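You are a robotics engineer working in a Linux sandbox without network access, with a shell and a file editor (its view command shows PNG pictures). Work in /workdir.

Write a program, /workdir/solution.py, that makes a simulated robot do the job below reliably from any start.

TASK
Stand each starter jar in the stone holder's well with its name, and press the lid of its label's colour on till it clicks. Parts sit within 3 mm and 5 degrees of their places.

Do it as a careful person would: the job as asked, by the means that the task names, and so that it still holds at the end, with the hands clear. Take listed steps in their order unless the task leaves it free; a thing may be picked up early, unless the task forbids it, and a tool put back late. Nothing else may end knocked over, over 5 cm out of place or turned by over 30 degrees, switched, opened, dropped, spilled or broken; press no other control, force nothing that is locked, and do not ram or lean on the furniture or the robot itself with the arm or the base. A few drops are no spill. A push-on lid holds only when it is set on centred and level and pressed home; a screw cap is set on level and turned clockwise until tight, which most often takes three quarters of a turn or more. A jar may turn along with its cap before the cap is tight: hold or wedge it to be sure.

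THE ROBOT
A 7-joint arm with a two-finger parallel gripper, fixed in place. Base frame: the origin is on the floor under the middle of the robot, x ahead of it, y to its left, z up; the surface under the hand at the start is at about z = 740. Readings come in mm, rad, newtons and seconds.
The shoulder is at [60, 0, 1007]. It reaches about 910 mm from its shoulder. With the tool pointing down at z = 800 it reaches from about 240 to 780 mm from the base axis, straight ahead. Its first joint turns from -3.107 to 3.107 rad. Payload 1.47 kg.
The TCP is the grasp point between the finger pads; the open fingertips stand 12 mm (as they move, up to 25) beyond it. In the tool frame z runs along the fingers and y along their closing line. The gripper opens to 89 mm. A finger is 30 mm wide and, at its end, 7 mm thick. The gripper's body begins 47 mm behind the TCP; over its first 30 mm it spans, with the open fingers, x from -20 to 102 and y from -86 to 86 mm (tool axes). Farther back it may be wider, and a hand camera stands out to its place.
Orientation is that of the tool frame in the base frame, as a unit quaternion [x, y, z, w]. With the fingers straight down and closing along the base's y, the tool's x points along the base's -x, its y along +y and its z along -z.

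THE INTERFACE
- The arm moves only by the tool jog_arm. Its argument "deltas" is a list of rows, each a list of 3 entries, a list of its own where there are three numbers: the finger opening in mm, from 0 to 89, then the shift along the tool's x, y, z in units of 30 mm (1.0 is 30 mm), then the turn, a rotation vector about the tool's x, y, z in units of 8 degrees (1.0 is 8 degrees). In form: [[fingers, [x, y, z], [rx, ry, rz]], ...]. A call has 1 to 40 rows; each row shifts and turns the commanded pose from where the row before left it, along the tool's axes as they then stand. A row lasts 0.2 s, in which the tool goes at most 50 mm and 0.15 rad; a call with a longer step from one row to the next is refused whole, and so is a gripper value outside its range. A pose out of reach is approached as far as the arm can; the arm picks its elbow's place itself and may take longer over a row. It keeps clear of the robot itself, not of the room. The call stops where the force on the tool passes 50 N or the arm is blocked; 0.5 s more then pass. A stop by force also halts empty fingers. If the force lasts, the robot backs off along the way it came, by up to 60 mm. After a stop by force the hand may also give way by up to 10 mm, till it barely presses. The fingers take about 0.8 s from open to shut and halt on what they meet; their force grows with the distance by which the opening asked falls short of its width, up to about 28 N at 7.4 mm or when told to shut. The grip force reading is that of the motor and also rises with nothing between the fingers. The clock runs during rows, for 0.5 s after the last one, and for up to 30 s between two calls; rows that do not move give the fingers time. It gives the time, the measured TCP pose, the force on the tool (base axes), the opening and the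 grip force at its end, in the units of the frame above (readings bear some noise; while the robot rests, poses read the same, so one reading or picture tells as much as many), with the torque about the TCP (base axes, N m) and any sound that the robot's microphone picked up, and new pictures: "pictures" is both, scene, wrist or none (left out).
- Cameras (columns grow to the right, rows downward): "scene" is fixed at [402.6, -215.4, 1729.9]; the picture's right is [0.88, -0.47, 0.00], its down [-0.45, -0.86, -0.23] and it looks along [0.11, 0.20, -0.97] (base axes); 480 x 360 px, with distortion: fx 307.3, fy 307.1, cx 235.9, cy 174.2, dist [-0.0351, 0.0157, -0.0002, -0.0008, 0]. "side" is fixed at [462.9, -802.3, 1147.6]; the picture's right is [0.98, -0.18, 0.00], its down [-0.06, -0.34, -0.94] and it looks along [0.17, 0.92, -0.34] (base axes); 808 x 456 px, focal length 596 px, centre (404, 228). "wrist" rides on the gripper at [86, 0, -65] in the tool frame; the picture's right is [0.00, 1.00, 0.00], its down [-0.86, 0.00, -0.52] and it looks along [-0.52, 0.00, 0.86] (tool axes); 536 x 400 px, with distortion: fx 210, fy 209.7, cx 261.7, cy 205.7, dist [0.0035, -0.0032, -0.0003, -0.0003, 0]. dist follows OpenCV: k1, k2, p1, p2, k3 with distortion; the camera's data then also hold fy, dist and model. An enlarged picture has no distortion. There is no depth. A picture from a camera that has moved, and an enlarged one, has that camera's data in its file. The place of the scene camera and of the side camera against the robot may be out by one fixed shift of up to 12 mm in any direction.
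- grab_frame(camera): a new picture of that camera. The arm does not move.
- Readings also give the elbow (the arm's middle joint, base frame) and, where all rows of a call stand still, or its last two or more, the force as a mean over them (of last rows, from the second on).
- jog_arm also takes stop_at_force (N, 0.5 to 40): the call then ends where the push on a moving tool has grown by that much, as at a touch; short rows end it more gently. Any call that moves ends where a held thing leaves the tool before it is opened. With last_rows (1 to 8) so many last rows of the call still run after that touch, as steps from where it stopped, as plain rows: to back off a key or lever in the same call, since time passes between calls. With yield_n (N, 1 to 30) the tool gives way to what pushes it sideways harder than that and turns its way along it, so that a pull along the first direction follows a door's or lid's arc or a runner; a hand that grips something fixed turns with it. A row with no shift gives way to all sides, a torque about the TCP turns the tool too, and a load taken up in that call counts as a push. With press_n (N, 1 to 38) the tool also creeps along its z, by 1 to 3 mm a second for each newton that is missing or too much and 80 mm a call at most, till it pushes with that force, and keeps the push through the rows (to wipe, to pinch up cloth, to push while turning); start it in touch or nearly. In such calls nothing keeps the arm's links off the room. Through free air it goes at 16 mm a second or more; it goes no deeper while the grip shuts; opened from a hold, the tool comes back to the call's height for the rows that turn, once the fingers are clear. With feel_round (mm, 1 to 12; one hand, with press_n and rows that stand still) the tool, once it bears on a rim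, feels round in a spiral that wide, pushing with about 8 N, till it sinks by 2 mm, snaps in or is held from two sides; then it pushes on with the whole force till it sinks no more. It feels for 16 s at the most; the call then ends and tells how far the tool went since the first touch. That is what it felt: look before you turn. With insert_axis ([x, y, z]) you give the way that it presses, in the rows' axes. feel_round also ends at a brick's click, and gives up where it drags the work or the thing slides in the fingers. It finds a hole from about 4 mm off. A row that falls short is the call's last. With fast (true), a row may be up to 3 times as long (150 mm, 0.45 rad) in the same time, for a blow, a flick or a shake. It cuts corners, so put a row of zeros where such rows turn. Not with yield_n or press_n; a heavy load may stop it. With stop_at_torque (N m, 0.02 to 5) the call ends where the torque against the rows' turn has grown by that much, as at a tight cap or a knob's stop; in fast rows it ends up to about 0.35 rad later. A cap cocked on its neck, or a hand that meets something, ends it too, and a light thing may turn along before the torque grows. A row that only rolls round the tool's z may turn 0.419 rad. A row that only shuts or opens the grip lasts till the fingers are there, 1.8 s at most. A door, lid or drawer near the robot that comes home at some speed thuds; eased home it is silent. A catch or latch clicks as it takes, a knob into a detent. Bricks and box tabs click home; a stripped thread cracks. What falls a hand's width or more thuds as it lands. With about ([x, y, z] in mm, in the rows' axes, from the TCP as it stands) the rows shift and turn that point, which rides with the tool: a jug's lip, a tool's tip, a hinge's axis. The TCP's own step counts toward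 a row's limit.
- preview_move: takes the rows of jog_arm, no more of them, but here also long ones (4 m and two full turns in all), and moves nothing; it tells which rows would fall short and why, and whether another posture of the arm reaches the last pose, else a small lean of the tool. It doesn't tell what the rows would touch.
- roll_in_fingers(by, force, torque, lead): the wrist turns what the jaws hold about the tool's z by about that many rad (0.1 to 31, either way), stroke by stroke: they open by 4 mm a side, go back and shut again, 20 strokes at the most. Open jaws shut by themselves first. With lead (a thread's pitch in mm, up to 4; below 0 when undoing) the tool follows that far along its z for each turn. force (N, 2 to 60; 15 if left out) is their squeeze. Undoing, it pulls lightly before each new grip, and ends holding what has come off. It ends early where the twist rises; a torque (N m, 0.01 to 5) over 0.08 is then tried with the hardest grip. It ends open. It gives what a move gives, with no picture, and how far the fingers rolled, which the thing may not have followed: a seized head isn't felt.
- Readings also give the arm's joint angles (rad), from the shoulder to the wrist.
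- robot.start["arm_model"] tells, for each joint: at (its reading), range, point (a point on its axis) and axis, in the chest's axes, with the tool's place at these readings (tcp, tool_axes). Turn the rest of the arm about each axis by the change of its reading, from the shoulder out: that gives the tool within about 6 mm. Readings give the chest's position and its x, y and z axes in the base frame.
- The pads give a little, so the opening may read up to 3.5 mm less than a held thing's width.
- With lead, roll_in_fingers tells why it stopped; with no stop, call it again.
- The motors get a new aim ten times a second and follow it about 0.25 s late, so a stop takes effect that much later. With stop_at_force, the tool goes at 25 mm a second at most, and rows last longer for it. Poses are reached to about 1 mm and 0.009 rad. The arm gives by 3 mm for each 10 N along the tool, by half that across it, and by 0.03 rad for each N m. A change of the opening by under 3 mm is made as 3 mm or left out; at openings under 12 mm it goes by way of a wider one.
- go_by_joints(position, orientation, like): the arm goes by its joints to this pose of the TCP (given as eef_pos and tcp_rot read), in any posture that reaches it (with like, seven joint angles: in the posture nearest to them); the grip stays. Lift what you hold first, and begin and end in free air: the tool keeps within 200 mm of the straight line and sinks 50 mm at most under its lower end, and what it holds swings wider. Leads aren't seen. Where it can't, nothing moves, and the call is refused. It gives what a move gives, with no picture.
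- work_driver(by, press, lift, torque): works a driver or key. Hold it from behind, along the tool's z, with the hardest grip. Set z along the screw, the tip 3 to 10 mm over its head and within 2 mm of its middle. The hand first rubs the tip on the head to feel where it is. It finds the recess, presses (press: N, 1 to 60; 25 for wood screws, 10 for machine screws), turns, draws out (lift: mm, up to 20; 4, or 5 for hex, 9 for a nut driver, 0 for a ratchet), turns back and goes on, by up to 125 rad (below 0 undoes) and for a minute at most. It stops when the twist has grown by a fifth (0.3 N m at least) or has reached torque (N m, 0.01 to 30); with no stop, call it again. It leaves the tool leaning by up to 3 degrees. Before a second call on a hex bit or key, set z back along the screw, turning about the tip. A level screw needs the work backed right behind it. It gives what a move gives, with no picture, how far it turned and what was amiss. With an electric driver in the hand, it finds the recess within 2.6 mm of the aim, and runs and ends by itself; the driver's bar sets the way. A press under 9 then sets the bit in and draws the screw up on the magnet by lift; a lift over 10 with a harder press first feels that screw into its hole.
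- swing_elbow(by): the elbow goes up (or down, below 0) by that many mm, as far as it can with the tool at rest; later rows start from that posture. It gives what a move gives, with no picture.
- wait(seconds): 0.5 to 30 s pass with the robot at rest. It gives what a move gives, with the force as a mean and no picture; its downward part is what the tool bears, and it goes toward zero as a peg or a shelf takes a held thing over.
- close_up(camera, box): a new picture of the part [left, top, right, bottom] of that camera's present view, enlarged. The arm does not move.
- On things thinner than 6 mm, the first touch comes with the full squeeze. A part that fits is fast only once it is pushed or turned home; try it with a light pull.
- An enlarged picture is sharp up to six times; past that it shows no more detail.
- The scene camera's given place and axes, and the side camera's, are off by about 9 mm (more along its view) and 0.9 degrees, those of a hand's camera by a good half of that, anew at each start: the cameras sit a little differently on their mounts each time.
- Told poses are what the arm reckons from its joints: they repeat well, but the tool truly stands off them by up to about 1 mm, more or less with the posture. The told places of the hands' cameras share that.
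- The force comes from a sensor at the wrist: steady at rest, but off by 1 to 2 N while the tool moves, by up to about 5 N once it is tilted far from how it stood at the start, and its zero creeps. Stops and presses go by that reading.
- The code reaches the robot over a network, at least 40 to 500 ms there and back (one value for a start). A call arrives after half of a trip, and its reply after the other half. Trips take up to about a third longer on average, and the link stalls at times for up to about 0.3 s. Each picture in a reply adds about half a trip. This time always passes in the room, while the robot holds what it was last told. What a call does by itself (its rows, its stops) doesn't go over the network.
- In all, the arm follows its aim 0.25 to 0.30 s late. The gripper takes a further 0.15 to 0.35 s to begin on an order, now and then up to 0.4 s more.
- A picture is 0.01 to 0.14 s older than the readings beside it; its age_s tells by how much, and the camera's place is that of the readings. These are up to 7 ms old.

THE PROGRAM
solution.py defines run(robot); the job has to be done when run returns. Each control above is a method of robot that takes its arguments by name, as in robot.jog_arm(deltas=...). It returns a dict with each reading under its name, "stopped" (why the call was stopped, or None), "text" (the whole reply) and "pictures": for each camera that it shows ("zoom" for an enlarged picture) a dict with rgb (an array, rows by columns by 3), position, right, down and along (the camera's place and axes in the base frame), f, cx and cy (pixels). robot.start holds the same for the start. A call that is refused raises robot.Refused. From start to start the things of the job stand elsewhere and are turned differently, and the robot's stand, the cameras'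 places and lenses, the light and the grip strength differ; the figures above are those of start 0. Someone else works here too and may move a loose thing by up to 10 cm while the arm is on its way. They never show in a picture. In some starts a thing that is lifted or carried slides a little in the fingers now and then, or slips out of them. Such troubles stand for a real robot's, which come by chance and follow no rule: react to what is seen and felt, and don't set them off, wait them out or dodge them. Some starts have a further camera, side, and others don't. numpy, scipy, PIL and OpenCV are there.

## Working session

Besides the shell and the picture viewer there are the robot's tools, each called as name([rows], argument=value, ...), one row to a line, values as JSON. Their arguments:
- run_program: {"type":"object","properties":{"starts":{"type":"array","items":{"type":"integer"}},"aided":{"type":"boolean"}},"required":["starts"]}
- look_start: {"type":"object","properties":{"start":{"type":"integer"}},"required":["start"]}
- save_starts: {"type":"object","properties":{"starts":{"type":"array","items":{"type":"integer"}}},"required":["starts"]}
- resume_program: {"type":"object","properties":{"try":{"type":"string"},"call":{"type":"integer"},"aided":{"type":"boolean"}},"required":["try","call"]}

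Start 0 reads:
t: 0.0
eef_pos: [359.9, 352.6, 1039.0]
tcp_rot: [0.0, 1.0, -0.001, 0.0]
ft_force: [0.0, 0.0, 0.0]
ft_torque: [0.0, 0.0, 0.0]
opening: 88.9
grasp_force: 0.1
joint angles: [0.845, -0.054, 0.021, 1.894, -0.002, 1.302, -2.276]
elbow: [84.0, 27.9, 1302.1]
chest position: [0.1, 0.0, 1007.0]
chest axes: [[1.0, -0.0002, 0.0], [0.0002, 1.0, 0.0], [0.0, 0.0, 1.0]]
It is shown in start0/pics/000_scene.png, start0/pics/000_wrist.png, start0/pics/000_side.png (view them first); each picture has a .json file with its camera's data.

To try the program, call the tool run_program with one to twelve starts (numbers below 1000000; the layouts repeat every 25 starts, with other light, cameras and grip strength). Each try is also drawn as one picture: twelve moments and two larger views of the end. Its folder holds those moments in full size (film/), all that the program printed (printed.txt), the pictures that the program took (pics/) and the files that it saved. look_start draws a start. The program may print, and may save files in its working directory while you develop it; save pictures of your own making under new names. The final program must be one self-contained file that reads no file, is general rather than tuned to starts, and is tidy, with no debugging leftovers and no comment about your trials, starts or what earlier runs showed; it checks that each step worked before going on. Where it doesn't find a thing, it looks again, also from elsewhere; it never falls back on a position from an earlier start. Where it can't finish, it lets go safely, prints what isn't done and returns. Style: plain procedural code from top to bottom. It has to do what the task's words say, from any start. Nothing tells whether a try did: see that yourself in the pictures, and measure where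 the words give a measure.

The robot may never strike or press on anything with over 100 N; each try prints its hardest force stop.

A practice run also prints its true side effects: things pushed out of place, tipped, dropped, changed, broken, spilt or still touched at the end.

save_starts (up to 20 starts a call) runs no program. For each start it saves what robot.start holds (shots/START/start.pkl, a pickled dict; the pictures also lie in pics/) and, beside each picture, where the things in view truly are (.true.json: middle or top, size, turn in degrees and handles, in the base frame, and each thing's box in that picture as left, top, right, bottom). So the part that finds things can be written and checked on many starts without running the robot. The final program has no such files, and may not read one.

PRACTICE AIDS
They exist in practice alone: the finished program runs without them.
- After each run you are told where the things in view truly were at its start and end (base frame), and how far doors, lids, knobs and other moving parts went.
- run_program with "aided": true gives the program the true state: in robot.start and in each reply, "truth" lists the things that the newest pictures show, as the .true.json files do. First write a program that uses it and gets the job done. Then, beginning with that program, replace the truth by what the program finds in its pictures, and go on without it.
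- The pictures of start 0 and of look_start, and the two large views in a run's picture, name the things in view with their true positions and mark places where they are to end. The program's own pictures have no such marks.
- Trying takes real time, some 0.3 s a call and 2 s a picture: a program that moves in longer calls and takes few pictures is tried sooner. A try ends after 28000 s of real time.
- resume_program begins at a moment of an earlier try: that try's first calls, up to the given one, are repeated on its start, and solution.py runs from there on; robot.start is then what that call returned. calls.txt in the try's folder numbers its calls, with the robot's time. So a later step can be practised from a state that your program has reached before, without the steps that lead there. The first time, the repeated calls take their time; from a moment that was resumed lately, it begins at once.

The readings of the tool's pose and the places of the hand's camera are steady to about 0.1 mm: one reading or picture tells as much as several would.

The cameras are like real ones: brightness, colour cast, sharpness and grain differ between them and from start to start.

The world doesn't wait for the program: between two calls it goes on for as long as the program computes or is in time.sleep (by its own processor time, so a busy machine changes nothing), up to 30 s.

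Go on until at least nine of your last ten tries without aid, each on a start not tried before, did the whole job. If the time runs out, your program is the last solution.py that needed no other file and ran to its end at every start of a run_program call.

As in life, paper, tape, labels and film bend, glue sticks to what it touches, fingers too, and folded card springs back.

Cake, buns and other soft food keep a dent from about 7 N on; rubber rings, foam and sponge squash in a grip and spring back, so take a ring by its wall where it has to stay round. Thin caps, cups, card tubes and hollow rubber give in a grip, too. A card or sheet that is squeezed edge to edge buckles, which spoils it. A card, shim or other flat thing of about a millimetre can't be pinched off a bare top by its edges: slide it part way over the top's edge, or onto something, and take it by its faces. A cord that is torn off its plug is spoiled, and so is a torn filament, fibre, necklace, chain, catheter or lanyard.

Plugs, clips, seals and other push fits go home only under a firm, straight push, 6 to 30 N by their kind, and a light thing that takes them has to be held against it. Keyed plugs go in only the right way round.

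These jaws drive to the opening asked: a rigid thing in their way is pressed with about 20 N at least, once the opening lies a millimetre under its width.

```bash
cd /workdir; ls -laR . | head -50; cat start0/pics/*.json; nproc; free -g; python3 -c "import cv2, scipy, numpy; print(cv2.__version__, scipy.__version__, numpy.__version__)"; pip list 2>/dev/null
```

```text
.:
total 16
drwxr-xr-x  4 agent agent 4096 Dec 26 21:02 .
drwxr-xr-x 22 root  root  4096 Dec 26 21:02 ..
drwxr-xr-x  2 agent agent 4096 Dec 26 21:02 pics
drwxr-xr-x  3 agent agent 4096 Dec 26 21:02 start0

./pics:
total 8
drwxr-xr-x 2 agent agent 4096 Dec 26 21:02 .
drwxr-xr-x 4 agent agent 4096 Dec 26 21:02 ..

./start0:
total 12
drwxr-xr-x 3 agent agent 4096 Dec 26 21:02 .
drwxr-xr-x 4 agent agent 4096 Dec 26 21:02 ..
drwxr-xr-x 2 agent agent 4096 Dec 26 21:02 pics

./start0/pics:
total 1128
drwxr-xr-x 2 agent agent   4096 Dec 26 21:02 .
drwxr-xr-x 3 agent agent   4096 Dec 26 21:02 ..
-rw-r--r-- 1 agent agent    276 Jan  1  1970 000_scene.json
-rw-r--r-- 1 agent agent 303443 Jan  1  1970 000_scene.png
-rw-r--r-- 1 agent agent    196 Jan  1  1970 000_side.json
-rw-r--r-- 1 agent agent 541989 Jan  1  1970 000_side.png
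-rw-r--r-- 1 agent agent    272 Jan  1  1970 000_wrist.json
-rw-r--r-- 1 agent agent 280727 Jan  1  1970 000_wrist.png
{"position": [402.6, -215.4, 1729.9], "right": [0.884, -0.4674, 0.0], "down": [-0.4549, -0.8604, -0.2297], "along": [0.1074, 0.2031, -0.9733], "f": 307.3, "cx": 235.9, "cy": 174.2, "fy": 307.1, "dist": [-0.0351, 0.0157, -0.0002, -0.0008, 0], "model": "radial", "age_s": 0.043}{"position": [462.9, -802.3, 1147.6], "right": [0.9843, -0.1765, 0.0], "down": [-0.0605, -0.3376, -0.9393], "along": [0.1658, 0.9246, -0.343], "f": 595.8, "cx": 404.0, "cy": 228.0, "age_s": 0.022}{"position": [273.5, 353.2, 1102.9], "right": [0.0005, 1.0, -0.002], "down": [0.8557, 0.0006, 0.5175], "along": [0.5175, -0.002, -0.8557], "f": 210.0, "cx": 261.7, "cy": 205.7, "fy": 209.7, "dist": [0.0035, -0.0032, -0.0003, -0.0003, 0], "model": "radial", "age_s": 0.022}2
               total        used        free      shared  buff/cache   available
Mem:               3           0           3           0           0           3
Swap:              0           0           0
4.12.0 1.16.1 2.3.5
```

View /workdir/start0/pics/000_scene.png

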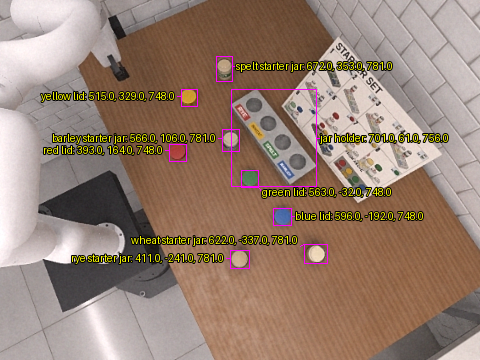

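View /workdir/start0/pics/000_wrist.png

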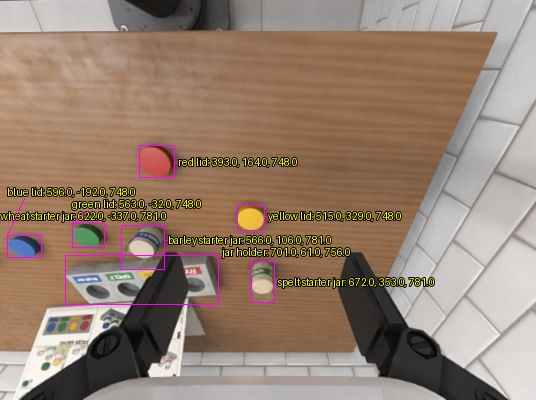

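View /workdir/start0/pics/000_side.png

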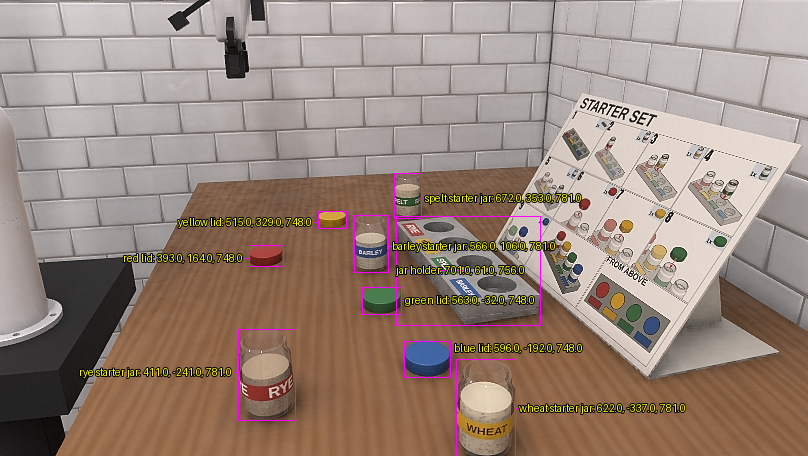

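save_starts(starts=[0,1,2,3,4,5,6,7,8,9,10,11,12,13,14,15,16,17,18,19])

```text
shots/0: start.pkl, pics/000_scene.true.json, pics/000_wrist.true.json, pics/000_side.true.json
shots/1: start.pkl, pics/000_scene.true.json, pics/000_wrist.true.json, pics/000_side.true.json
shots/2: start.pkl, pics/000_scene.true.json, pics/000_wrist.true.json, pics/000_side.true.json
shots/3: start.pkl, pics/000_scene.true.json, pics/000_wrist.true.json, pics/000_side.true.json
shots/4: start.pkl, pics/000_scene.true.json, pics/000_wrist.true.json, pics/000_side.true.json
shots/5: start.pkl, pics/000_scene.true.json, pics/000_wrist.true.json, pics/000_side.true.json
shots/6: start.pkl, pics/000_scene.true.json, pics/000_wrist.true.json, pics/000_side.true.json
shots/7: start.pkl, pics/000_scene.true.json, pics/000_wrist.true.json, pics/000_side.true.json
shots/8: start.pkl, pics/000_scene.true.json, pics/000_wrist.true.json, pics/000_side.true.json
shots/9: start.pkl, pics/000_scene.true.json, pics/000_wrist.true.json, pics/000_side.true.json
shots/10: start.pkl, pics/000_scene.true.json, pics/000_wrist.true.json, pics/000_side.true.json
shots/11: start.pkl, pics/000_scene.true.json, pics/000_wrist.true.json, pics/000_side.true.json
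shots/12: start.pkl, pics/000_scene.true.json, pics/000_wrist.true.json, pics/000_side.true.json
shots/13: start.pkl, pics/000_scene.true.json, pics/000_wrist.true.json, pics/000_side.true.json
shots/14: start.pkl, pics/000_scene.true.json, pics/000_wrist.true.json, pics/000_side.true.json
shots/15: start.pkl, pics/000_scene.true.json, pics/000_wrist.true.json, pics/000_side.true.json
shots/16: start.pkl, pics/000_scene.true.json, pics/000_wrist.true.json, pics/000_side.true.json
shots/17: start.pkl, pics/000_scene.true.json, pics/000_wrist.true.json, pics/000_side.true.json
shots/18: start.pkl, pics/000_scene.true.json, pics/000_wrist.true.json, pics/000_side.true.json
shots/19: start.pkl, pics/000_scene.true.json, pics/000_wrist.true.json, pics/000_side.true.json
```

save_starts(starts=[20,21,22,23,24,25,26,27,28,29,30,31,32,33,34,35,36,37,38,39])

```text
shots/20: start.pkl, pics/000_scene.true.json, pics/000_wrist.true.json, pics/000_side.true.json
shots/21: start.pkl, pics/000_scene.true.json, pics/000_wrist.true.json, pics/000_side.true.json
shots/22: start.pkl, pics/000_scene.true.json, pics/000_wrist.true.json, pics/000_side.true.json
shots/23: start.pkl, pics/000_scene.true.json, pics/000_wrist.true.json, pics/000_side.true.json
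shots/24: start.pkl, pics/000_scene.true.json, pics/000_wrist.true.json, pics/000_side.true.json
shots/25: start.pkl, pics/000_scene.true.json, pics/000_wrist.true.json, pics/000_side.true.json
shots/26: start.pkl, pics/000_scene.true.json, pics/000_wrist.true.json, pics/000_side.true.json
shots/27: start.pkl, pics/000_scene.true.json, pics/000_wrist.true.json, pics/000_side.true.json
shots/28: start.pkl, pics/000_scene.true.json, pics/000_wrist.true.json, pics/000_side.true.json
shots/29: start.pkl, pics/000_scene.true.json, pics/000_wrist.true.json, pics/000_side.true.json
shots/30: start.pkl, pics/000_scene.true.json, pics/000_wrist.true.json, pics/000_side.true.json
shots/31: start.pkl, pics/000_scene.true.json, pics/000_wrist.true.json, pics/000_side.true.json
shots/32: start.pkl, pics/000_scene.true.json, pics/000_wrist.true.json, pics/000_side.true.json
shots/33: start.pkl, pics/000_scene.true.json, pics/000_wrist.true.json, pics/000_side.true.json
shots/34: start.pkl, pics/000_scene.true.json, pics/000_wrist.true.json, pics/000_side.true.json
shots/35: start.pkl, pics/000_scene.true.json, pics/000_wrist.true.json, pics/000_side.true.json
shots/36: start.pkl, pics/000_scene.true.json, pics/000_wrist.true.json, pics/000_side.true.json
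shots/37: start.pkl, pics/000_scene.true.json, pics/000_wrist.true.json, pics/000_side.true.json
shots/38: start.pkl, pics/000_scene.true.json, pics/000_wrist.true.json, pics/000_side.true.json
shots/39: start.pkl, pics/000_scene.true.json, pics/000_wrist.true.json, pics/000_side.true.json
```

```bash
cd /workdir; ls shots/0 shots/0/pics; cat shots/0/pics/000_scene.true.json; echo; python3 -c "
import pickle
d=pickle.load(open('shots/0/start.pkl','rb'))
for k,v in d.items():
    if k=='pictures':
        for c,p in v.items():
            print(c,{a:(b if a!='rgb' else b.shape) for a,b in p.items()})
    else: print(k,repr(v))
"
```

```text
shots/0:
pics
start.pkl

shots/0/pics:
000_scene.json
000_scene.png
000_scene.true.json
000_side.json
000_side.png
000_side.true.json
000_wrist.json
000_wrist.png
000_wrist.true.json
{"time_s": 0.0, "things": [{"name": "jar holder", "centre": [701.0, 61.0, 756.0], "size": [340.0, 110.0, 32.0], "yaw": -84.0, "tilt": 0, "foot_top_z": [740.0, 772.0], "box": [231, 89, 316, 186]}, {"name": "rye starter jar", "centre": [411.0, -241.0, 781.0], "size": [54.0, 54.0, 82.0], "yaw": -78.0, "tilt": 0, "foot_top_z": [740.0, 822.0], "box": [230, 250, 249, 268]}, {"name": "wheat starter jar", "centre": [622.0, -337.0, 781.0], "size": [54.0, 54.0, 82.0], "yaw": 107.0, "tilt": 0, "foot_top_z": [740.0, 822.0], "box": [304, 244, 327, 263]}, {"name": "spelt starter jar", "centre": [672.0, 353.0, 781.0], "size": [54.0, 54.0, 82.0], "yaw": -53.0, "tilt": 0, "foot_top_z": [740.0, 822.0], "box": [216, 56, 232, 81]}, {"name": "barley starter jar", "centre": [566.0, 106.0, 781.0], "size": [54.0, 54.0, 82.0], "yaw": -128.0, "tilt": 0, "foot_top_z": [740.0, 822.0], "box": [222, 129, 239, 151]}, {"name": "red lid", "centre": [393.0, 164.0, 748.0], "size": [55.0,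 55.0, 16.0], "yaw": 79.0, "tilt": 0, "foot_top_z": [740.0, 756.0], "box": [169, 144, 186, 161]}, {"name": "yellow lid", "centre": [515.0, 329.0, 748.0], "size": [55.0, 55.0, 16.0], "yaw": 114.0, "tilt": 0, "foot_top_z": [740.0, 756.0], "box": [181, 89, 197, 106]}, {"name": "green lid", "centre": [563.0, -32.0, 748.0], "size": [55.0, 55.0, 16.0], "yaw": 12.0, "tilt": 0, "foot_top_z": [740.0, 756.0], "box": [241, 170, 258, 187]}, {"name": "blue lid", "centre": [596.0, -192.0, 748.0], "size": [55.0, 55.0, 16.0], "yaw": -12.0, "tilt": 0, "foot_top_z": [740.0, 756.0], "box": [273, 208, 291, 225]}]}
stopped None
text 't: 0.0\neef_pos: [359.9, 352.6, 1039.0]\ntcp_rot: [0.0, 1.0, -0.001, 0.0]\nft_force: [0.0, 0.0, 0.0]\nft_torque: [0.0, 0.0, 0.0]\nopening: 88.9\ngrasp_force: 0.1\njoint angles: [0.845, -0.054, 0.021, 1.894, -0.002, 1.302, -2.276]\nelbow: [84.0, 27.9, 1302.1]\nchest position: [0.1, 0.0, 1007.0]\nchest axes: [[1.0, -0.0002, 0.0], [0.0002, 1.0, 0.0], [0.0, 0.0, 1.0]]'
t 0.0
eef_pos [359.9, 352.6, 1039.0]
tcp_rot [0.0, 1.0, -0.001, 0.0]
ft_force [0.0, 0.0, 0.0]
ft_torque [0.0, 0.0, 0.0]
opening 88.9
grasp_force 0.1
joint angles [0.845, -0.054, 0.021, 1.894, -0.002, 1.302, -2.276]
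elbow [84.0, 27.9, 1302.1]
chest position [0.1, 0.0, 1007.0]
chest axes [[1.0, -0.0002, 0.0], [0.0002, 1.0, 0.0], [0.0, 0.0, 1.0]]
scene {'position': array([ 402.6, -215.4, 1729.9]), 'right': array([ 0.884 , -0.4674,  0.    ]), 'down': array([-0.4549, -0.8604, -0.2297]), 'along': array([ 0.1074,  0.2031, -0.9733]), 'f': 307.3, 'cx': 235.9, 'cy': 174.2, 'fy': 307.1, 'dist': array([-0.0351,  0.0157, -0.0002, -0.0008,  0.    ]), 'model': 'radial', 'age_s': 0.043, 'rgb': (360, 480, 3)}
wrist {'position': array([ 273.5,  353.2, 1102.9]), 'right': array([ 5.e-04,  1.e+00, -2.e-03]), 'down': array([8.557e-01, 6.000e-04, 5.175e-01]), 'along': array([ 0.5175, -0.002 , -0.8557]), 'f': 210.0, 'cx': 261.7, 'cy': 205.7, 'fy': 209.7, 'dist': array([ 0.0035, -0.0032, -0.0003, -0.0003,  0.    ]), 'model': 'radial', 'age_s': 0.022, 'rgb': (400, 536, 3)}
side {'position': array([ 462.9, -802.3, 1147.6]), 'right': array([ 0.9843, -0.1765,  0.    ]), 'down': array([-0.0605, -0.3376, -0.9393]), 'along': array([ 0.1658,  0.9246, -0.343 ]), 'f': 595.8, 'cx': 404.0, 'cy': 228.0, 'age_s': 0.022, 'rgb': (456, 808, 3)}
arm_model {'at': [0.84509, -0.05376, 0.02129, 1.89421, -0.00122, 1.30236, -2.27539], 'range': [[-3.05433, 3.05433], [-2.02458, 2.05949], [-3.05433, 3.05433], [-0.05236, 3.15905], [-3.05433, 3.05433], [-1.65806, 3.10669], [-3.05433, 3.05433]], 'point': [[60.0, 0.0, 0.0], [60.0, 0.0, 0.0], [49.6, -11.8, 292.6], [83.5, 28.2, 295.4], [310.7, 295.5, 278.8], [310.7, 295.5, 278.8], [359.9, 353.1, 181.7]], 'axis': [[0.0, 0.0, 1.0], [-0.7481, 0.6636, 0.0], [-0.0356, -0.0402, 0.9986], [-0.762, 0.6475, -0.0011], [0.6244, 0.7343, -0.2664], [-0.7622, 0.6473, -0.0023], [0.0009, -0.0025, -1.0]], 'slides': [False, False, False, False, False, False, False], 'tcp': [360.1, 352.8, 31.9], 'tool_axes':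 [[-1.0, -0.0005, -0.0009], [-0.0005, 1.0, -0.0025], [0.0009, -0.0025, -1.0]]}
```

```bash
cd /workdir; cat > util.py <<'E'
import pickle, json, glob, numpy as np
def load(s):
    d=pickle.load(open(f'shots/{s}/start.pkl','rb'))
    T={}
    for f in glob.glob(f'shots/{s}/pics/*.true.json'):
        for t in json.load(open(f))['things']: T[t['name']]=t
    return d,T
E
python3 -c "
from util import *
for s in range(40):
    d,T=load(s)
    print(s,d['eef_pos'],d['tcp_rot'],list(d['pictures']),d['pictures']['scene']['position'],d['pictures']['scene']['rgb'].shape, d['pictures']['scene']['f'],d['pictures']['wrist']['f'])
    if s<27:
      for n,t in sorted(T.items(), key=lambda a:a[0][::-1]): print('    ',n,t['centre'],t['size'],t['yaw'])
"
python3 -c "
from util import *
import cv2
for k in range(3):
  ims=[load(s)[0]['pictures']['scene']['rgb'] for s in range(k*12,k*12+12)]
  ims=[cv2.resize(i,(480,360)) for i in ims]
  m=np.vstack([np.hstack(ims[i*4:i*4+4]) for i in range(3)])
  cv2.imwrite(f'pics/m{k}.png',m[...,::-1])
"
```

```text
0 [359.9, 352.6, 1039.0] [0.0, 1.0, -0.001, 0.0] ['scene', 'wrist', 'side'] [ 402.6 -215.4 1729.9] (360, 480, 3) 307.3 210.0
     red lid [393.0, 164.0, 748.0] [55.0, 55.0, 16.0] 79.0
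     blue lid [596.0, -192.0, 748.0] [55.0, 55.0, 16.0] -12.0
     green lid [563.0, -32.0, 748.0] [55.0, 55.0, 16.0] 12.0
     yellow lid [515.0, 329.0, 748.0] [55.0, 55.0, 16.0] 114.0
     rye starter jar [411.0, -241.0, 781.0] [54.0, 54.0, 82.0] -78.0
     wheat starter jar [622.0, -337.0, 781.0] [54.0, 54.0, 82.0] 107.0
     spelt starter jar [672.0, 353.0, 781.0] [54.0, 54.0, 82.0] -53.0
     barley starter jar [566.0, 106.0, 781.0] [54.0, 54.0, 82.0] -128.0
     jar holder [701.0, 61.0, 756.0] [340.0, 110.0, 32.0] -84.0
1 [406.2, 343.1, 1021.0] [0.001, 1.0, 0.0, -0.001] ['scene', 'wrist', 'side'] [ 359.5 -210.8 1801.2] (360, 480, 3) 366.7 210.0
     red lid [527.0, 135.0, 748.0] [55.0, 55.0, 16.0] -131.0
     blue lid [520.0, -99.0, 748.0] [55.0, 55.0, 16.0] -29.0
     green lid [663.0, -432.0, 748.0] [55.0, 55.0, 16.0] 26.0
     yellow lid [692.0, 249.0, 748.0] [55.0, 55.0, 16.0] -157.0
     rye starter jar [655.0, -324.0, 781.0] [54.0, 54.0, 82.0] 155.0
     wheat starter jar [551.0, -302.0, 781.0] [54.0, 54.0, 82.0] 110.0
     spelt starter jar [416.0, 118.0, 781.0] [54.0, 54.0, 82.0] 134.0
     barley starter jar [472.0, 19.0, 781.0] [54.0, 54.0, 82.0] -150.0
     jar holder [706.0, -62.0, 756.0] [340.0, 110.0, 32.0] -94.0
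2 [378.2, -100.9, 1087.5] [0.0, 1.0, 0.0, 0.0] ['scene', 'wrist', 'side'] [ 577.5  153.1 1818. ] (360, 480, 3) 312.7 210.0
     red lid [527.0, 181.0, 748.0] [55.0, 55.0, 16.0] -149.0
     blue lid [584.0, -273.0, 748.0] [55.0, 55.0, 16.0] -167.0
     green lid [844.0, -339.0, 748.0] [55.0, 55.0, 16.0] -116.0
     yellow lid [654.0, 343.0, 748.0] [55.0, 55.0, 16.0] 57.0
     rye starter jar [701.0, -248.0, 781.0] [54.0, 54.0, 82.0] -150.0
     wheat starter jar [634.0, -370.0, 781.0] [54.0, 54.0, 82.0] 44.0
     spelt starter jar [618.0, 121.0, 781.0] [54.0, 54.0, 82.0] 68.0
     barley starter jar [799.0, 303.0, 781.0] [54.0, 54.0, 82.0] -65.0
     jar holder [599.0, -25.0, 756.0] [340.0, 110.0, 32.0] -177.0
3 [458.0, -67.4, 1063.5] [0.0, 1.0, 0.0, 0.0] ['scene', 'wrist', 'side'] [ 286.7  259.  1830.5] (360, 480, 3) 453.4 210.0
     red lid [565.0, 535.0, 748.0] [55.0, 55.0, 16.0] -61.0
     blue lid [398.0, 43.0, 748.0] [55.0, 55.0, 16.0] -172.0
     green lid [858.0, -32.0, 748.0] [55.0, 55.0, 16.0] -139.0
     yellow lid [434.0, 374.0, 748.0] [55.0, 55.0, 16.0] 116.0
     rye starter jar [516.0, 70.0, 781.0] [54.0, 54.0, 82.0] -82.0
     wheat starter jar [688.0, 15.0, 781.0] [54.0, 54.0, 82.0] -98.0
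     spelt starter jar [492.0, 270.0, 781.0] [54.0, 54.0, 82.0] -66.0
     barley starter jar [467.0, 548.0, 781.0] [54.0, 54.0, 82.0] 68.0
     jar holder [653.0, 251.0, 756.0] [340.0, 110.0, 32.0] -92.0
4 [418.6, 45.7, 1044.7] [0.0, 1.0, 0.0, 0.0] ['scene', 'wrist', 'side'] [ 307.7  187.1 1744.8] (360, 480, 3) 320.6 210.0
     red lid [475.0, 159.0, 748.0] [55.0, 55.0, 16.0] 114.0
     blue lid [565.0, 42.0, 748.0] [55.0, 55.0, 16.0] 0.0
     green lid [811.0, -110.0, 748.0] [55.0, 55.0, 16.0] 8.0
     yellow lid [752.0, 343.0, 748.0] [55.0, 55.0, 16.0] 78.0
     rye starter jar [741.0, -202.0, 781.0] [54.0, 54.0, 82.0] 95.0
     wheat starter jar [596.0, -194.0, 781.0] [54.0, 54.0, 82.0] 49.0
     spelt starter jar [660.0, 356.0, 781.0] [54.0, 54.0, 82.0] -34.0
     barley starter jar [483.0, 384.0, 781.0] [54.0, 54.0, 82.0] -72.0
     jar holder [680.0, 50.0, 756.0] [340.0, 110.0, 32.0] -90.0
5 [360.9, 130.8, 1095.9] [0.0, 1.0, -0.001, -0.001] ['scene', 'wrist', 'side'] [ 322.3  144.2 1781.1] (360, 480, 3) 333.2 210.0
     red lid [556.0, 84.0, 748.0] [55.0, 55.0, 16.0] 32.0
     blue lid [494.0, -22.0, 748.0] [55.0, 55.0, 16.0] -138.0
     green lid [792.0, 71.0, 748.0] [55.0, 55.0, 16.0] 84.0
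     yellow lid [724.0, 317.0, 748.0] [55.0, 55.0, 16.0] -4.0
     rye starter jar [539.0, -163.0, 781.0] [54.0, 54.0, 82.0] -48.0
     wheat starter jar [650.0, -330.0, 781.0] [54.0, 54.0, 82.0] -152.0
     spelt starter jar [434.0, 323.0, 781.0] [54.0, 54.0, 82.0] 90.0
     barley starter jar [554.0, 437.0, 781.0] [54.0, 54.0, 82.0] 113.0
     jar holder [680.0, 50.0, 756.0] [340.0, 110.0, 32.0] -90.0
6 [413.6, -285.4, 994.4] [0.0, 1.0, 0.0, -0.001] ['scene', 'wrist', 'side'] [ 229.2 -128.4 2071.9] (360, 480, 3) 475.9 210.0
     red lid [528.0, 17.0, 748.0] [55.0, 55.0, 16.0] 178.0
     blue lid [405.0, 79.0, 748.0] [55.0, 55.0, 16.0] 136.0
     green lid [659.0, -283.0, 748.0] [55.0, 55.0, 16.0] 122.0
     yellow lid [554.0, 252.0, 748.0] [55.0, 55.0, 16.0] 178.0
     rye starter jar [510.0, -253.0, 781.0] [54.0, 54.0, 82.0] -128.0
     wheat starter jar [559.0, -152.0, 781.0] [54.0, 54.0, 82.0] -177.0
     spelt starter jar [617.0, 171.0, 781.0] [54.0, 54.0, 82.0] 20.0
     barley starter jar [861.0, 154.0, 781.0] [54.0, 54.0, 82.0] -57.0
     jar holder [680.0, -50.0, 756.0] [340.0, 110.0, 32.0] -90.0
7 [429.2, -277.4, 1038.5] [0.0, 1.0, 0.0, 0.0] ['scene', 'wrist', 'side'] [ 317.2   58.5 1785.8] (360, 480, 3) 415.7 210.0
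     red lid [640.0, 376.0, 748.0] [55.0, 55.0, 16.0] -112.0
     blue lid [506.0, 14.0, 748.0] [55.0, 55.0, 16.0] 84.0
     green lid [795.0, -343.0, 748.0] [55.0, 55.0, 16.0] 172.0
     yellow lid [562.0, 217.0, 748.0] [55.0, 55.0, 16.0] 115.0
     rye starter jar [581.0, -313.0, 781.0] [54.0, 54.0, 82.0] 13.0
     wheat starter jar [589.0, -420.0, 781.0] [54.0, 54.0, 82.0] -116.0
     spelt starter jar [409.0, 54.0, 781.0] [54.0, 54.0, 82.0] 26.0
     barley starter jar [791.0, 217.0, 781.0] [54.0, 54.0, 82.0] 50.0
     jar holder [646.0, -13.0, 756.0] [340.0, 110.0, 32.0] 83.0
8 [453.7, -92.3, 998.9] [0.0, 1.0, 0.0, 0.0] ['scene', 'wrist', 'side'] [ 447.7   36.2 1786.7] (360, 480, 3) 298.7 210.0
     red lid [535.0, 124.0, 748.0] [55.0, 55.0, 16.0] -179.0
     blue lid [674.0, -279.0, 748.0] [55.0, 55.0, 16.0] -52.0
     green lid [766.0, -296.0, 748.0] [55.0, 55.0, 16.0] -67.0
     yellow lid [604.0, 207.0, 748.0] [55.0, 55.0, 16.0] 107.0
     rye starter jar [516.0, -281.0, 781.0] [54.0, 54.0, 82.0] 6.0
     wheat starter jar [460.0, -51.0, 781.0] [54.0, 54.0, 82.0] 165.0
     spelt starter jar [545.0, 35.0, 781.0] [54.0, 54.0, 82.0] -149.0
     barley starter jar [750.0, 263.0, 781.0] [54.0, 54.0, 82.0] -101.0
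     jar holder [702.0, -29.0, 756.0] [340.0, 110.0, 32.0] -104.0
9 [458.0, 65.5, 1076.4] [0.001, 1.0, 0.0, 0.0] ['scene', 'wrist', 'side'] [ 390.9 -423.  1752. ] (360, 480, 3) 377.1 210.0
     red lid [818.0, 190.0, 748.0] [55.0, 55.0, 16.0] 71.0
     blue lid [439.0, -107.0, 748.0] [55.0, 55.0, 16.0] -9.0
     green lid [418.0, -210.0, 748.0] [55.0, 55.0, 16.0] 58.0
     yellow lid [496.0, -17.0, 748.0] [55.0, 55.0, 16.0] 147.0
     rye starter jar [725.0, -361.0, 781.0] [54.0, 54.0, 82.0] -169.0
     wheat starter jar [584.0, -429.0, 781.0] [54.0, 54.0, 82.0] -111.0
     spelt starter jar [633.0, 241.0, 781.0] [54.0, 54.0, 82.0] -29.0
     barley starter jar [385.0, 17.0, 781.0] [54.0, 54.0, 82.0] 147.0
     jar holder [674.0, -55.0, 756.0] [340.0, 110.0, 32.0] -79.0
10 [451.2, -177.1, 1064.4] [0.0, 1.0, 0.0, 0.0] ['scene', 'wrist', 'side'] [ 410.4   92.  1747.8] (360, 480, 3) 319.5 210.0
     red lid [603.0, -204.0, 748.0] [55.0, 55.0, 16.0] -81.0
     blue lid [554.0, -71.0, 748.0] [55.0, 55.0, 16.0] -28.0
     green lid [584.0, -383.0, 748.0] [55.0, 55.0, 16.0] 65.0
     yellow lid [830.0, 93.0, 748.0] [55.0, 55.0, 16.0] -171.0
     rye starter jar [678.0, -586.0, 781.0] [54.0, 54.0, 82.0] -111.0
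     wheat starter jar [470.0, -287.0, 781.0] [54.0, 54.0, 82.0] 48.0
     spelt starter jar [582.0, 33.0, 781.0] [54.0, 54.0, 82.0] 78.0
     barley starter jar [608.0, 164.0, 781.0] [54.0, 54.0, 82.0] -132.0
     jar holder [716.0, -63.0, 756.0] [340.0, 110.0, 32.0] -89.0
11 [353.1, -298.8, 1093.9] [0.0, 1.0, 0.0, -0.001] ['scene', 'wrist', 'side'] [ 314.8  -56.6 2085.7] (360, 480, 3) 475.9 210.0
     red lid [561.0, 43.0, 748.0] [55.0, 55.0, 16.0] -58.0
     blue lid [561.0, -183.0, 748.0] [55.0, 55.0, 16.0] 80.0
     green lid [759.0, -286.0, 748.0] [55.0, 55.0, 16.0] -179.0
     yellow lid [727.0, 191.0, 748.0] [55.0, 55.0, 16.0] -14.0
     rye starter jar [432.0, -171.0, 781.0] [54.0, 54.0, 82.0] -11.0
     wheat starter jar [586.0, -415.0, 781.0] [54.0, 54.0, 82.0] -108.0
     spelt starter jar [503.0, -89.0, 781.0] [54.0, 54.0, 82.0] -158.0
     barley starter jar [546.0, 189.0, 781.0] [54.0, 54.0, 82.0] -54.0
     jar holder [702.0, -45.0, 756.0] [340.0, 110.0, 32.0] -94.0
12 [451.8, 100.2, 1013.6] [0.001, 1.0, 0.0, 0.0] ['scene', 'wrist', 'side'] [ 219.6  -79.7 2133. ] (360, 480, 3) 475.9 210.0
     red lid [558.0, -22.0, 748.0] [55.0, 55.0, 16.0] -124.0
     blue lid [551.0, -139.0, 748.0] [55.0, 55.0, 16.0] 42.0
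     green lid [778.0, -271.0, 748.0] [55.0, 55.0, 16.0] -8.0
     yellow lid [503.0, 349.0, 748.0] [55.0, 55.0, 16.0] 178.0
     rye starter jar [403.0, -103.0, 781.0] [54.0, 54.0, 82.0] -51.0
     wheat starter jar [871.0, -292.0, 781.0] [54.0, 54.0, 82.0] 178.0
     spelt starter jar [569.0, 242.0, 781.0] [54.0, 54.0, 82.0] 109.0
     barley starter jar [677.0, 333.0, 781.0] [54.0, 54.0, 82.0] -159.0
     jar holder [687.0, 25.0, 756.0] [340.0, 110.0, 32.0] 94.0
13 [385.5, 256.1, 1073.7] [0.0, 1.0, 0.0, 0.0] ['scene', 'wrist', 'side'] [ 730.7   60.8 1781.7] (360, 480, 3) 330.9 210.0
     red lid [525.0, -57.0, 748.0] [55.0, 55.0, 16.0] -105.0
     blue lid [543.0, -224.0, 748.0] [55.0, 55.0, 16.0] -14.0
     green lid [782.0, 33.0, 748.0] [55.0, 55.0, 16.0] -174.0
     yellow lid [792.0, 141.0, 748.0] [55.0, 55.0, 16.0] -76.0
     rye starter jar [770.0, -313.0, 781.0] [54.0, 54.0, 82.0] 147.0
     wheat starter jar [623.0, -407.0, 781.0] [54.0, 54.0, 82.0] 104.0
     spelt starter jar [687.0, 211.0, 781.0] [54.0, 54.0, 82.0] 130.0
     barley starter jar [651.0, 323.0, 781.0] [54.0, 54.0, 82.0] -148.0
     jar holder [680.0, -50.0, 756.0] [340.0, 110.0, 32.0] -90.0
14 [445.5, 79.2, 1033.2] [-0.001, 1.0, 0.0, 0.001] ['scene', 'wrist', 'side'] [ 195.6  -47.6 2086. ] (360, 480, 3) 475.9 210.0
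     red lid [741.0, 21.0, 748.0] [55.0, 55.0, 16.0] -26.0
     blue lid [848.0, -181.0, 748.0] [55.0, 55.0, 16.0] 94.0
     green lid [704.0, -260.0, 748.0] [55.0, 55.0, 16.0] 3.0
     yellow lid [720.0, 151.0, 748.0] [55.0, 55.0, 16.0] 10.0
     rye starter jar [529.0, -164.0, 781.0] [54.0, 54.0, 82.0] -108.0
     wheat starter jar [681.0, -122.0, 781.0] [54.0, 54.0, 82.0] 136.0
     spelt starter jar [451.0, 240.0, 781.0] [54.0, 54.0, 82.0] 137.0
     barley starter jar [615.0, 204.0, 781.0] [54.0, 54.0, 82.0] 84.0
     jar holder [443.0, 22.0, 756.0] [340.0, 110.0, 32.0] -26.0
15 [450.5, -108.2, 1038.2] [0.0, 1.0, 0.0, 0.001] ['scene', 'wrist', 'side'] [ 442.   331.2 1735.1] (360, 480, 3) 386.3 210.0
     red lid [608.0, 153.0, 748.0] [55.0, 55.0, 16.0] -108.0
     blue lid [489.0, -141.0, 748.0] [55.0, 55.0, 16.0] 139.0
     green lid [784.0, -157.0, 748.0] [55.0, 55.0, 16.0] -89.0
     yellow lid [515.0, -5.0, 748.0] [55.0, 55.0, 16.0] -5.0
     rye starter jar [774.0, -331.0, 781.0] [54.0, 54.0, 82.0] -128.0
     wheat starter jar [528.0, -321.0, 781.0] [54.0, 54.0, 82.0] -74.0
     spelt starter jar [732.0, 338.0, 781.0] [54.0, 54.0, 82.0] 39.0
     barley starter jar [739.0, 207.0, 781.0] [54.0, 54.0, 82.0] -163.0
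     jar holder [658.0, -92.0, 756.0] [340.0, 110.0, 32.0] -96.0
16 [414.3, 207.2, 1053.0] [0.001, 1.0, 0.0, 0.0] ['scene', 'wrist', 'side'] [ 213.5 -311.8 2042.8] (360, 480, 3) 475.9 210.0
     red lid [419.0, -39.0, 748.0] [55.0, 55.0, 16.0] -83.0
     blue lid [461.0, -141.0, 748.0] [55.0, 55.0, 16.0] 34.0
     green lid [710.0, -381.0, 748.0] [55.0, 55.0, 16.0] 114.0
     yellow lid [572.0, 61.0, 748.0] [55.0, 55.0, 16.0] 19.0
     rye starter jar [487.0, -270.0, 781.0] [54.0, 54.0, 82.0] 59.0
     wheat starter jar [578.0, -229.0, 781.0] [54.0, 54.0, 82.0] -120.0
     spelt starter jar [622.0, 164.0, 781.0] [54.0, 54.0, 82.0] 82.0
     barley starter jar [676.0, 260.0, 781.0] [54.0, 54.0, 82.0] 58.0
     jar holder [723.0, -89.0, 756.0] [340.0, 110.0, 32.0] 100.0
17 [447.2, 61.5, 999.0] [0.0, 1.0, 0.0, 0.0] ['scene', 'wrist', 'side'] [ 203.9 -194.4 2067.2] (360, 480, 3) 475.9 210.0
     red lid [623.0, 252.0, 748.0] [55.0, 55.0, 16.0] -122.0
     blue lid [562.0, -187.0, 748.0] [55.0, 55.0, 16.0] -78.0
     green lid [783.0, -68.0, 748.0] [55.0, 55.0, 16.0] -98.0
     yellow lid [594.0, 421.0, 748.0] [55.0, 55.0, 16.0] -32.0
     rye starter jar [454.0, -194.0, 781.0] [54.0, 54.0, 82.0] -94.0
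     wheat starter jar [761.0, -281.0, 781.0] [54.0, 54.0, 82.0] 85.0
     spelt starter jar [493.0, 25.0, 781.0] [54.0, 54.0, 82.0] 90.0
     barley starter jar [515.0, 302.0, 781.0] [54.0, 54.0, 82.0] 177.0
     jar holder [680.0, 0.0, 756.0] [340.0, 110.0, 32.0] -90.0
18 [447.7, -117.7, 998.9] [-0.002, 1.0, 0.002, -0.001] ['scene', 'wrist', 'side'] [ 272.2 -321.8 2081. ] (360, 480, 3) 475.9 210.0
     red lid [430.0, 82.0, 748.0] [55.0, 55.0, 16.0] 170.0
     blue lid [496.0, -307.0, 748.0] [55.0, 55.0, 16.0] 133.0
     green lid [499.0, -511.0, 748.0] [55.0, 55.0, 16.0] 146.0
     yellow lid [753.0, 65.0, 748.0] [55.0, 55.0, 16.0] -13.0
     rye starter jar [686.0, -374.0, 781.0] [54.0, 54.0, 82.0] 138.0
     wheat starter jar [594.0, -346.0, 781.0] [54.0, 54.0, 82.0] -142.0
     spelt starter jar [610.0, 36.0, 781.0] [54.0, 54.0, 82.0] 48.0
     barley starter jar [596.0, 209.0, 781.0] [54.0, 54.0, 82.0] 82.0
     jar holder [569.0, -124.0, 756.0] [340.0, 110.0, 32.0] -3.0
19 [368.8, -280.7, 1079.9] [-0.001, 1.0, 0.0, 0.0] ['scene', 'wrist', 'side'] [ 408.9   85.7 1749. ] (360, 480, 3) 350.5 210.0
     red lid [682.0, 343.0, 748.0] [55.0, 55.0, 16.0] 5.0
     blue lid [608.0, -45.0, 748.0] [55.0, 55.0, 16.0] -11.0
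     green lid [686.0, -238.0, 748.0] [55.0, 55.0, 16.0] 77.0
     yellow lid [564.0, 285.0, 748.0] [55.0, 55.0, 16.0] -28.0
     rye starter jar [447.0, -112.0, 781.0] [54.0, 54.0, 82.0] -86.0
     wheat starter jar [445.0, 8.0, 781.0] [54.0, 54.0, 82.0] -113.0
     spelt starter jar [526.0, 77.0, 781.0] [54.0, 54.0, 82.0] -176.0
     barley starter jar [573.0, 178.0, 781.0] [54.0, 54.0, 82.0] -172.0
     jar holder [742.0, 44.0, 756.0] [340.0, 110.0, 32.0] -88.0
20 [440.7, -141.5, 1006.7] [0.001, 1.0, 0.0, 0.0] ['scene', 'wrist', 'side'] [ 129.4 -265.2 2130.1] (360, 480, 3) 475.9 210.0
     red lid [473.0, 34.0, 748.0] [55.0, 55.0, 16.0] 114.0
     blue lid [617.0, -423.0, 748.0] [55.0, 55.0, 16.0] 20.0
     green lid [575.0, -118.0, 748.0] [55.0, 55.0, 16.0] 116.0
     yellow lid [470.0, 154.0, 748.0] [55.0, 55.0, 16.0] 6.0
     rye starter jar [501.0, -202.0, 781.0] [54.0, 54.0, 82.0] -91.0
     wheat starter jar [826.0, -390.0, 781.0] [54.0, 54.0, 82.0] -32.0
     spelt starter jar [622.0, 220.0, 781.0] [54.0, 54.0, 82.0] 68.0
     barley starter jar [603.0, 359.0, 781.0] [54.0, 54.0, 82.0] 14.0
     jar holder [714.0, -80.0, 756.0] [340.0, 110.0, 32.0] 92.0
21 [436.4, -290.6, 1045.3] [0.0, 1.0, 0.0, 0.0] ['scene', 'wrist', 'side'] [ 632.2 -177.8 1815.3] (360, 480, 3) 300.5 210.0
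     red lid [731.0, 156.0, 748.0] [55.0, 55.0, 16.0] 76.0
     blue lid [639.0, -340.0, 748.0] [55.0, 55.0, 16.0] 117.0
     green lid [793.0, -399.0, 748.0] [55.0, 55.0, 16.0] 79.0
     yellow lid [760.0, 40.0, 748.0] [55.0, 55.0, 16.0] -147.0
     rye starter jar [530.0, -471.0, 781.0] [54.0, 54.0, 82.0] 6.0
     wheat starter jar [535.0, -347.0, 781.0] [54.0, 54.0, 82.0] -166.0
     spelt starter jar [649.0, 16.0, 781.0] [54.0, 54.0, 82.0] -53.0
     barley starter jar [494.0, 175.0, 781.0] [54.0, 54.0, 82.0] 126.0
     jar holder [601.0, -173.0, 756.0] [340.0, 110.0, 32.0] 159.0
22 [399.9, 170.2, 994.3] [0.004, 1.0, 0.001, 0.0] ['scene', 'wrist', 'side'] [ 316.2   61.1 1761.3] (360, 480, 3) 390.4 210.0
     red lid [462.0, -1.0, 748.0] [55.0, 55.0, 16.0] 137.0
     blue lid [407.0, -253.0, 748.0] [55.0, 55.0, 16.0] -169.0
     green lid [661.0, -380.0, 748.0] [55.0, 55.0, 16.0] 71.0
     yellow lid [790.0, 271.0, 748.0] [55.0, 55.0, 16.0] 168.0
     rye starter jar [765.0, -356.0, 781.0] [54.0, 54.0, 82.0] -52.0
     wheat starter jar [508.0, -125.0, 781.0] [54.0, 54.0, 82.0] -47.0
     spelt starter jar [610.0, 191.0, 781.0] [54.0, 54.0, 82.0] 39.0
     barley starter jar [512.0, 157.0, 781.0] [54.0, 54.0, 82.0] 173.0
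     jar holder [643.0, -52.0, 756.0] [340.0, 110.0, 32.0] -90.0
23 [397.1, -237.7, 1060.7] [0.0, 1.0, 0.0, 0.0] ['scene', 'wrist', 'side'] [ 438.9  125.3 1783. ] (360, 480, 3) 363.7 210.0
     red lid [522.0, 71.0, 748.0] [55.0, 55.0, 16.0] 149.0
     blue lid [685.0, -283.0, 748.0] [55.0, 55.0, 16.0] 66.0
     green lid [831.0, -202.0, 748.0] [55.0, 55.0, 16.0] -155.0
     yellow lid [532.0, 171.0, 748.0] [55.0, 55.0, 16.0] 179.0
     rye starter jar [553.0, -160.0, 781.0] [54.0, 54.0, 82.0] 141.0
     wheat starter jar [507.0, -277.0, 781.0] [54.0, 54.0, 82.0] -144.0
     spelt starter jar [526.0, 325.0, 781.0] [54.0, 54.0, 82.0] 103.0
     barley starter jar [771.0, 351.0, 781.0] [54.0, 54.0, 82.0] -132.0
     jar holder [703.0, 89.0, 756.0] [340.0, 110.0, 32.0] -83.0
24 [460.3, -47.7, 1006.7] [-0.001, 1.0, 0.0, -0.001] ['scene', 'wrist', 'side'] [ 615.   259.3 1763.9] (360, 480, 3) 318.4 210.0
     red lid [800.0, 385.0, 748.0] [55.0, 55.0, 16.0] -151.0
     blue lid [579.0, 254.0, 748.0] [55.0, 55.0, 16.0] 35.0
     green lid [479.0, 77.0, 748.0] [55.0, 55.0, 16.0] 160.0
     yellow lid [798.0, 257.0, 748.0] [55.0, 55.0, 16.0] -5.0
     rye starter jar [511.0, -288.0, 781.0] [54.0, 54.0, 82.0] -37.0
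     wheat starter jar [677.0, -305.0, 781.0] [54.0, 54.0, 82.0] -124.0
     spelt starter jar [519.0, 398.0, 781.0] [54.0, 54.0, 82.0] 172.0
     barley starter jar [676.0, 278.0, 781.0] [54.0, 54.0, 82.0] 104.0
     jar holder [659.0, 7.0, 756.0] [340.0, 110.0, 32.0] -106.0
25 [460.1, -49.2, 1006.5] [0.0, 1.0, 0.002, 0.001] ['scene', 'wrist', 'side'] [ 775.6  251.1 1705.1] (360, 480, 3) 345.1 210.0
     red lid [393.0, 164.0, 748.0] [55.0, 55.0, 16.0] 79.0
     blue lid [596.0, -192.0, 748.0] [55.0, 55.0, 16.0] -12.0
     green lid [563.0, -32.0, 748.0] [55.0, 55.0, 16.0] 12.0
     yellow lid [515.0, 329.0, 748.0] [55.0, 55.0, 16.0] 114.0
     rye starter jar [411.0, -241.0, 781.0] [54.0, 54.0, 82.0] -78.0
     wheat starter jar [622.0, -337.0, 781.0] [54.0, 54.0, 82.0] 107.0
     spelt starter jar [672.0, 353.0, 781.0] [54.0, 54.0, 82.0] -53.0
     barley starter jar [566.0, 106.0, 781.0] [54.0, 54.0, 82.0] -128.0
     jar holder [701.0, 61.0, 756.0] [340.0, 110.0, 32.0] -84.0
26 [342.6, -345.3, 1090.0] [-0.001, 1.0, 0.0, 0.001] ['scene', 'wrist', 'side'] [ 373.9   -6.7 1786.8] (360, 480, 3) 386.9 210.0
     red lid [527.0, 135.0, 748.0] [55.0, 55.0, 16.0] -131.0
     blue lid [520.0, -99.0, 748.0] [55.0, 55.0, 16.0] -29.0
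     green lid [663.0, -432.0, 748.0] [55.0, 55.0, 16.0] 26.0
     yellow lid [692.0, 249.0, 748.0] [55.0, 55.0, 16.0] -157.0
     rye starter jar [655.0, -324.0, 781.0] [54.0, 54.0, 82.0] 155.0
     wheat starter jar [551.0, -302.0, 781.0] [54.0, 54.0, 82.0] 110.0
     spelt starter jar [416.0, 118.0, 781.0] [54.0, 54.0, 82.0] 134.0
     barley starter jar [472.0, 19.0, 781.0] [54.0, 54.0, 82.0] -150.0
     jar holder [706.0, -62.0, 756.0] [340.0, 110.0, 32.0] -94.0
27 [413.7, 132.8, 1029.2] [0.001, 1.0, -0.001, 0.0] ['scene', 'wrist', 'side'] [ 744.2  -64.5 1823.6] (360, 480, 3) 392.5 210.0
28 [268.9, 332.3, 1037.5] [0.002, 1.0, 0.0, -0.001] ['scene', 'wrist', 'side'] [ 637.3  177.  1857. ] (360, 480, 3) 301.3 210.0
29 [456.8, -75.3, 1010.1] [0.0, 1.0, 0.0, 0.0] ['scene', 'wrist', 'side'] [ 386.7  340.3 1731.4] (360, 480, 3) 246.1 210.0
30 [460.8, -45.4, 1013.7] [-0.001, 1.0, 0.001, 0.001] ['scene', 'wrist', 'side'] [ 415.9  299.6 1774.6] (360, 480, 3) 271.1 210.0
31 [430.8, -169.5, 1061.0] [0.001, 1.0, -0.001, 0.0] ['scene', 'wrist', 'side'] [ 427.4  -98.1 1764.6] (360, 480, 3) 424.2 210.0
32 [451.9, -100.5, 1045.1] [-0.001, 1.0, 0.0, -0.001] ['scene', 'wrist', 'side'] [ 254.6   72.1 1763.5] (360, 480, 3) 393.0 210.0
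33 [461.9, -268.0, 1002.0] [0.0, 1.0, 0.0, 0.0] ['scene', 'wrist', 'side'] [ 447.8   92.6 1781.2] (360, 480, 3) 333.8 210.0
34 [400.8, 183.0, 1085.7] [0.001, 1.0, 0.0, 0.0] ['scene', 'wrist', 'side'] [ 223.5 -126.8 1778.8] (360, 480, 3) 441.3 210.0
35 [345.0, 103.1, 1056.7] [0.002, 1.0, 0.0, 0.0] ['scene', 'wrist', 'side'] [ 352.3 -388.4 1771.9] (360, 480, 3) 341.1 210.0
36 [377.1, -105.3, 1076.0] [0.0, 1.0, -0.001, 0.0] ['scene', 'wrist', 'side'] [ 454.8 -342.9 1724.8] (360, 480, 3) 287.5 210.0
37 [450.2, 108.2, 1026.3] [0.001, 1.0, 0.0, 0.0] ['scene', 'wrist', 'side'] [ 620.3   96.8 1835.8] (360, 480, 3) 371.3 210.0
38 [409.3, 92.5, 1028.3] [0.001, 1.0, 0.0, 0.0] ['scene', 'wrist', 'side'] [ 573.9   24.3 1792. ] (360, 480, 3) 285.4 210.0
39 [357.7, 14.9, 1097.7] [0.001, 1.0, 0.0, 0.0] ['scene', 'wrist', 'side'] [ 447.5  -55.6 1779.8] (360, 480, 3) 413.4 210.0
```

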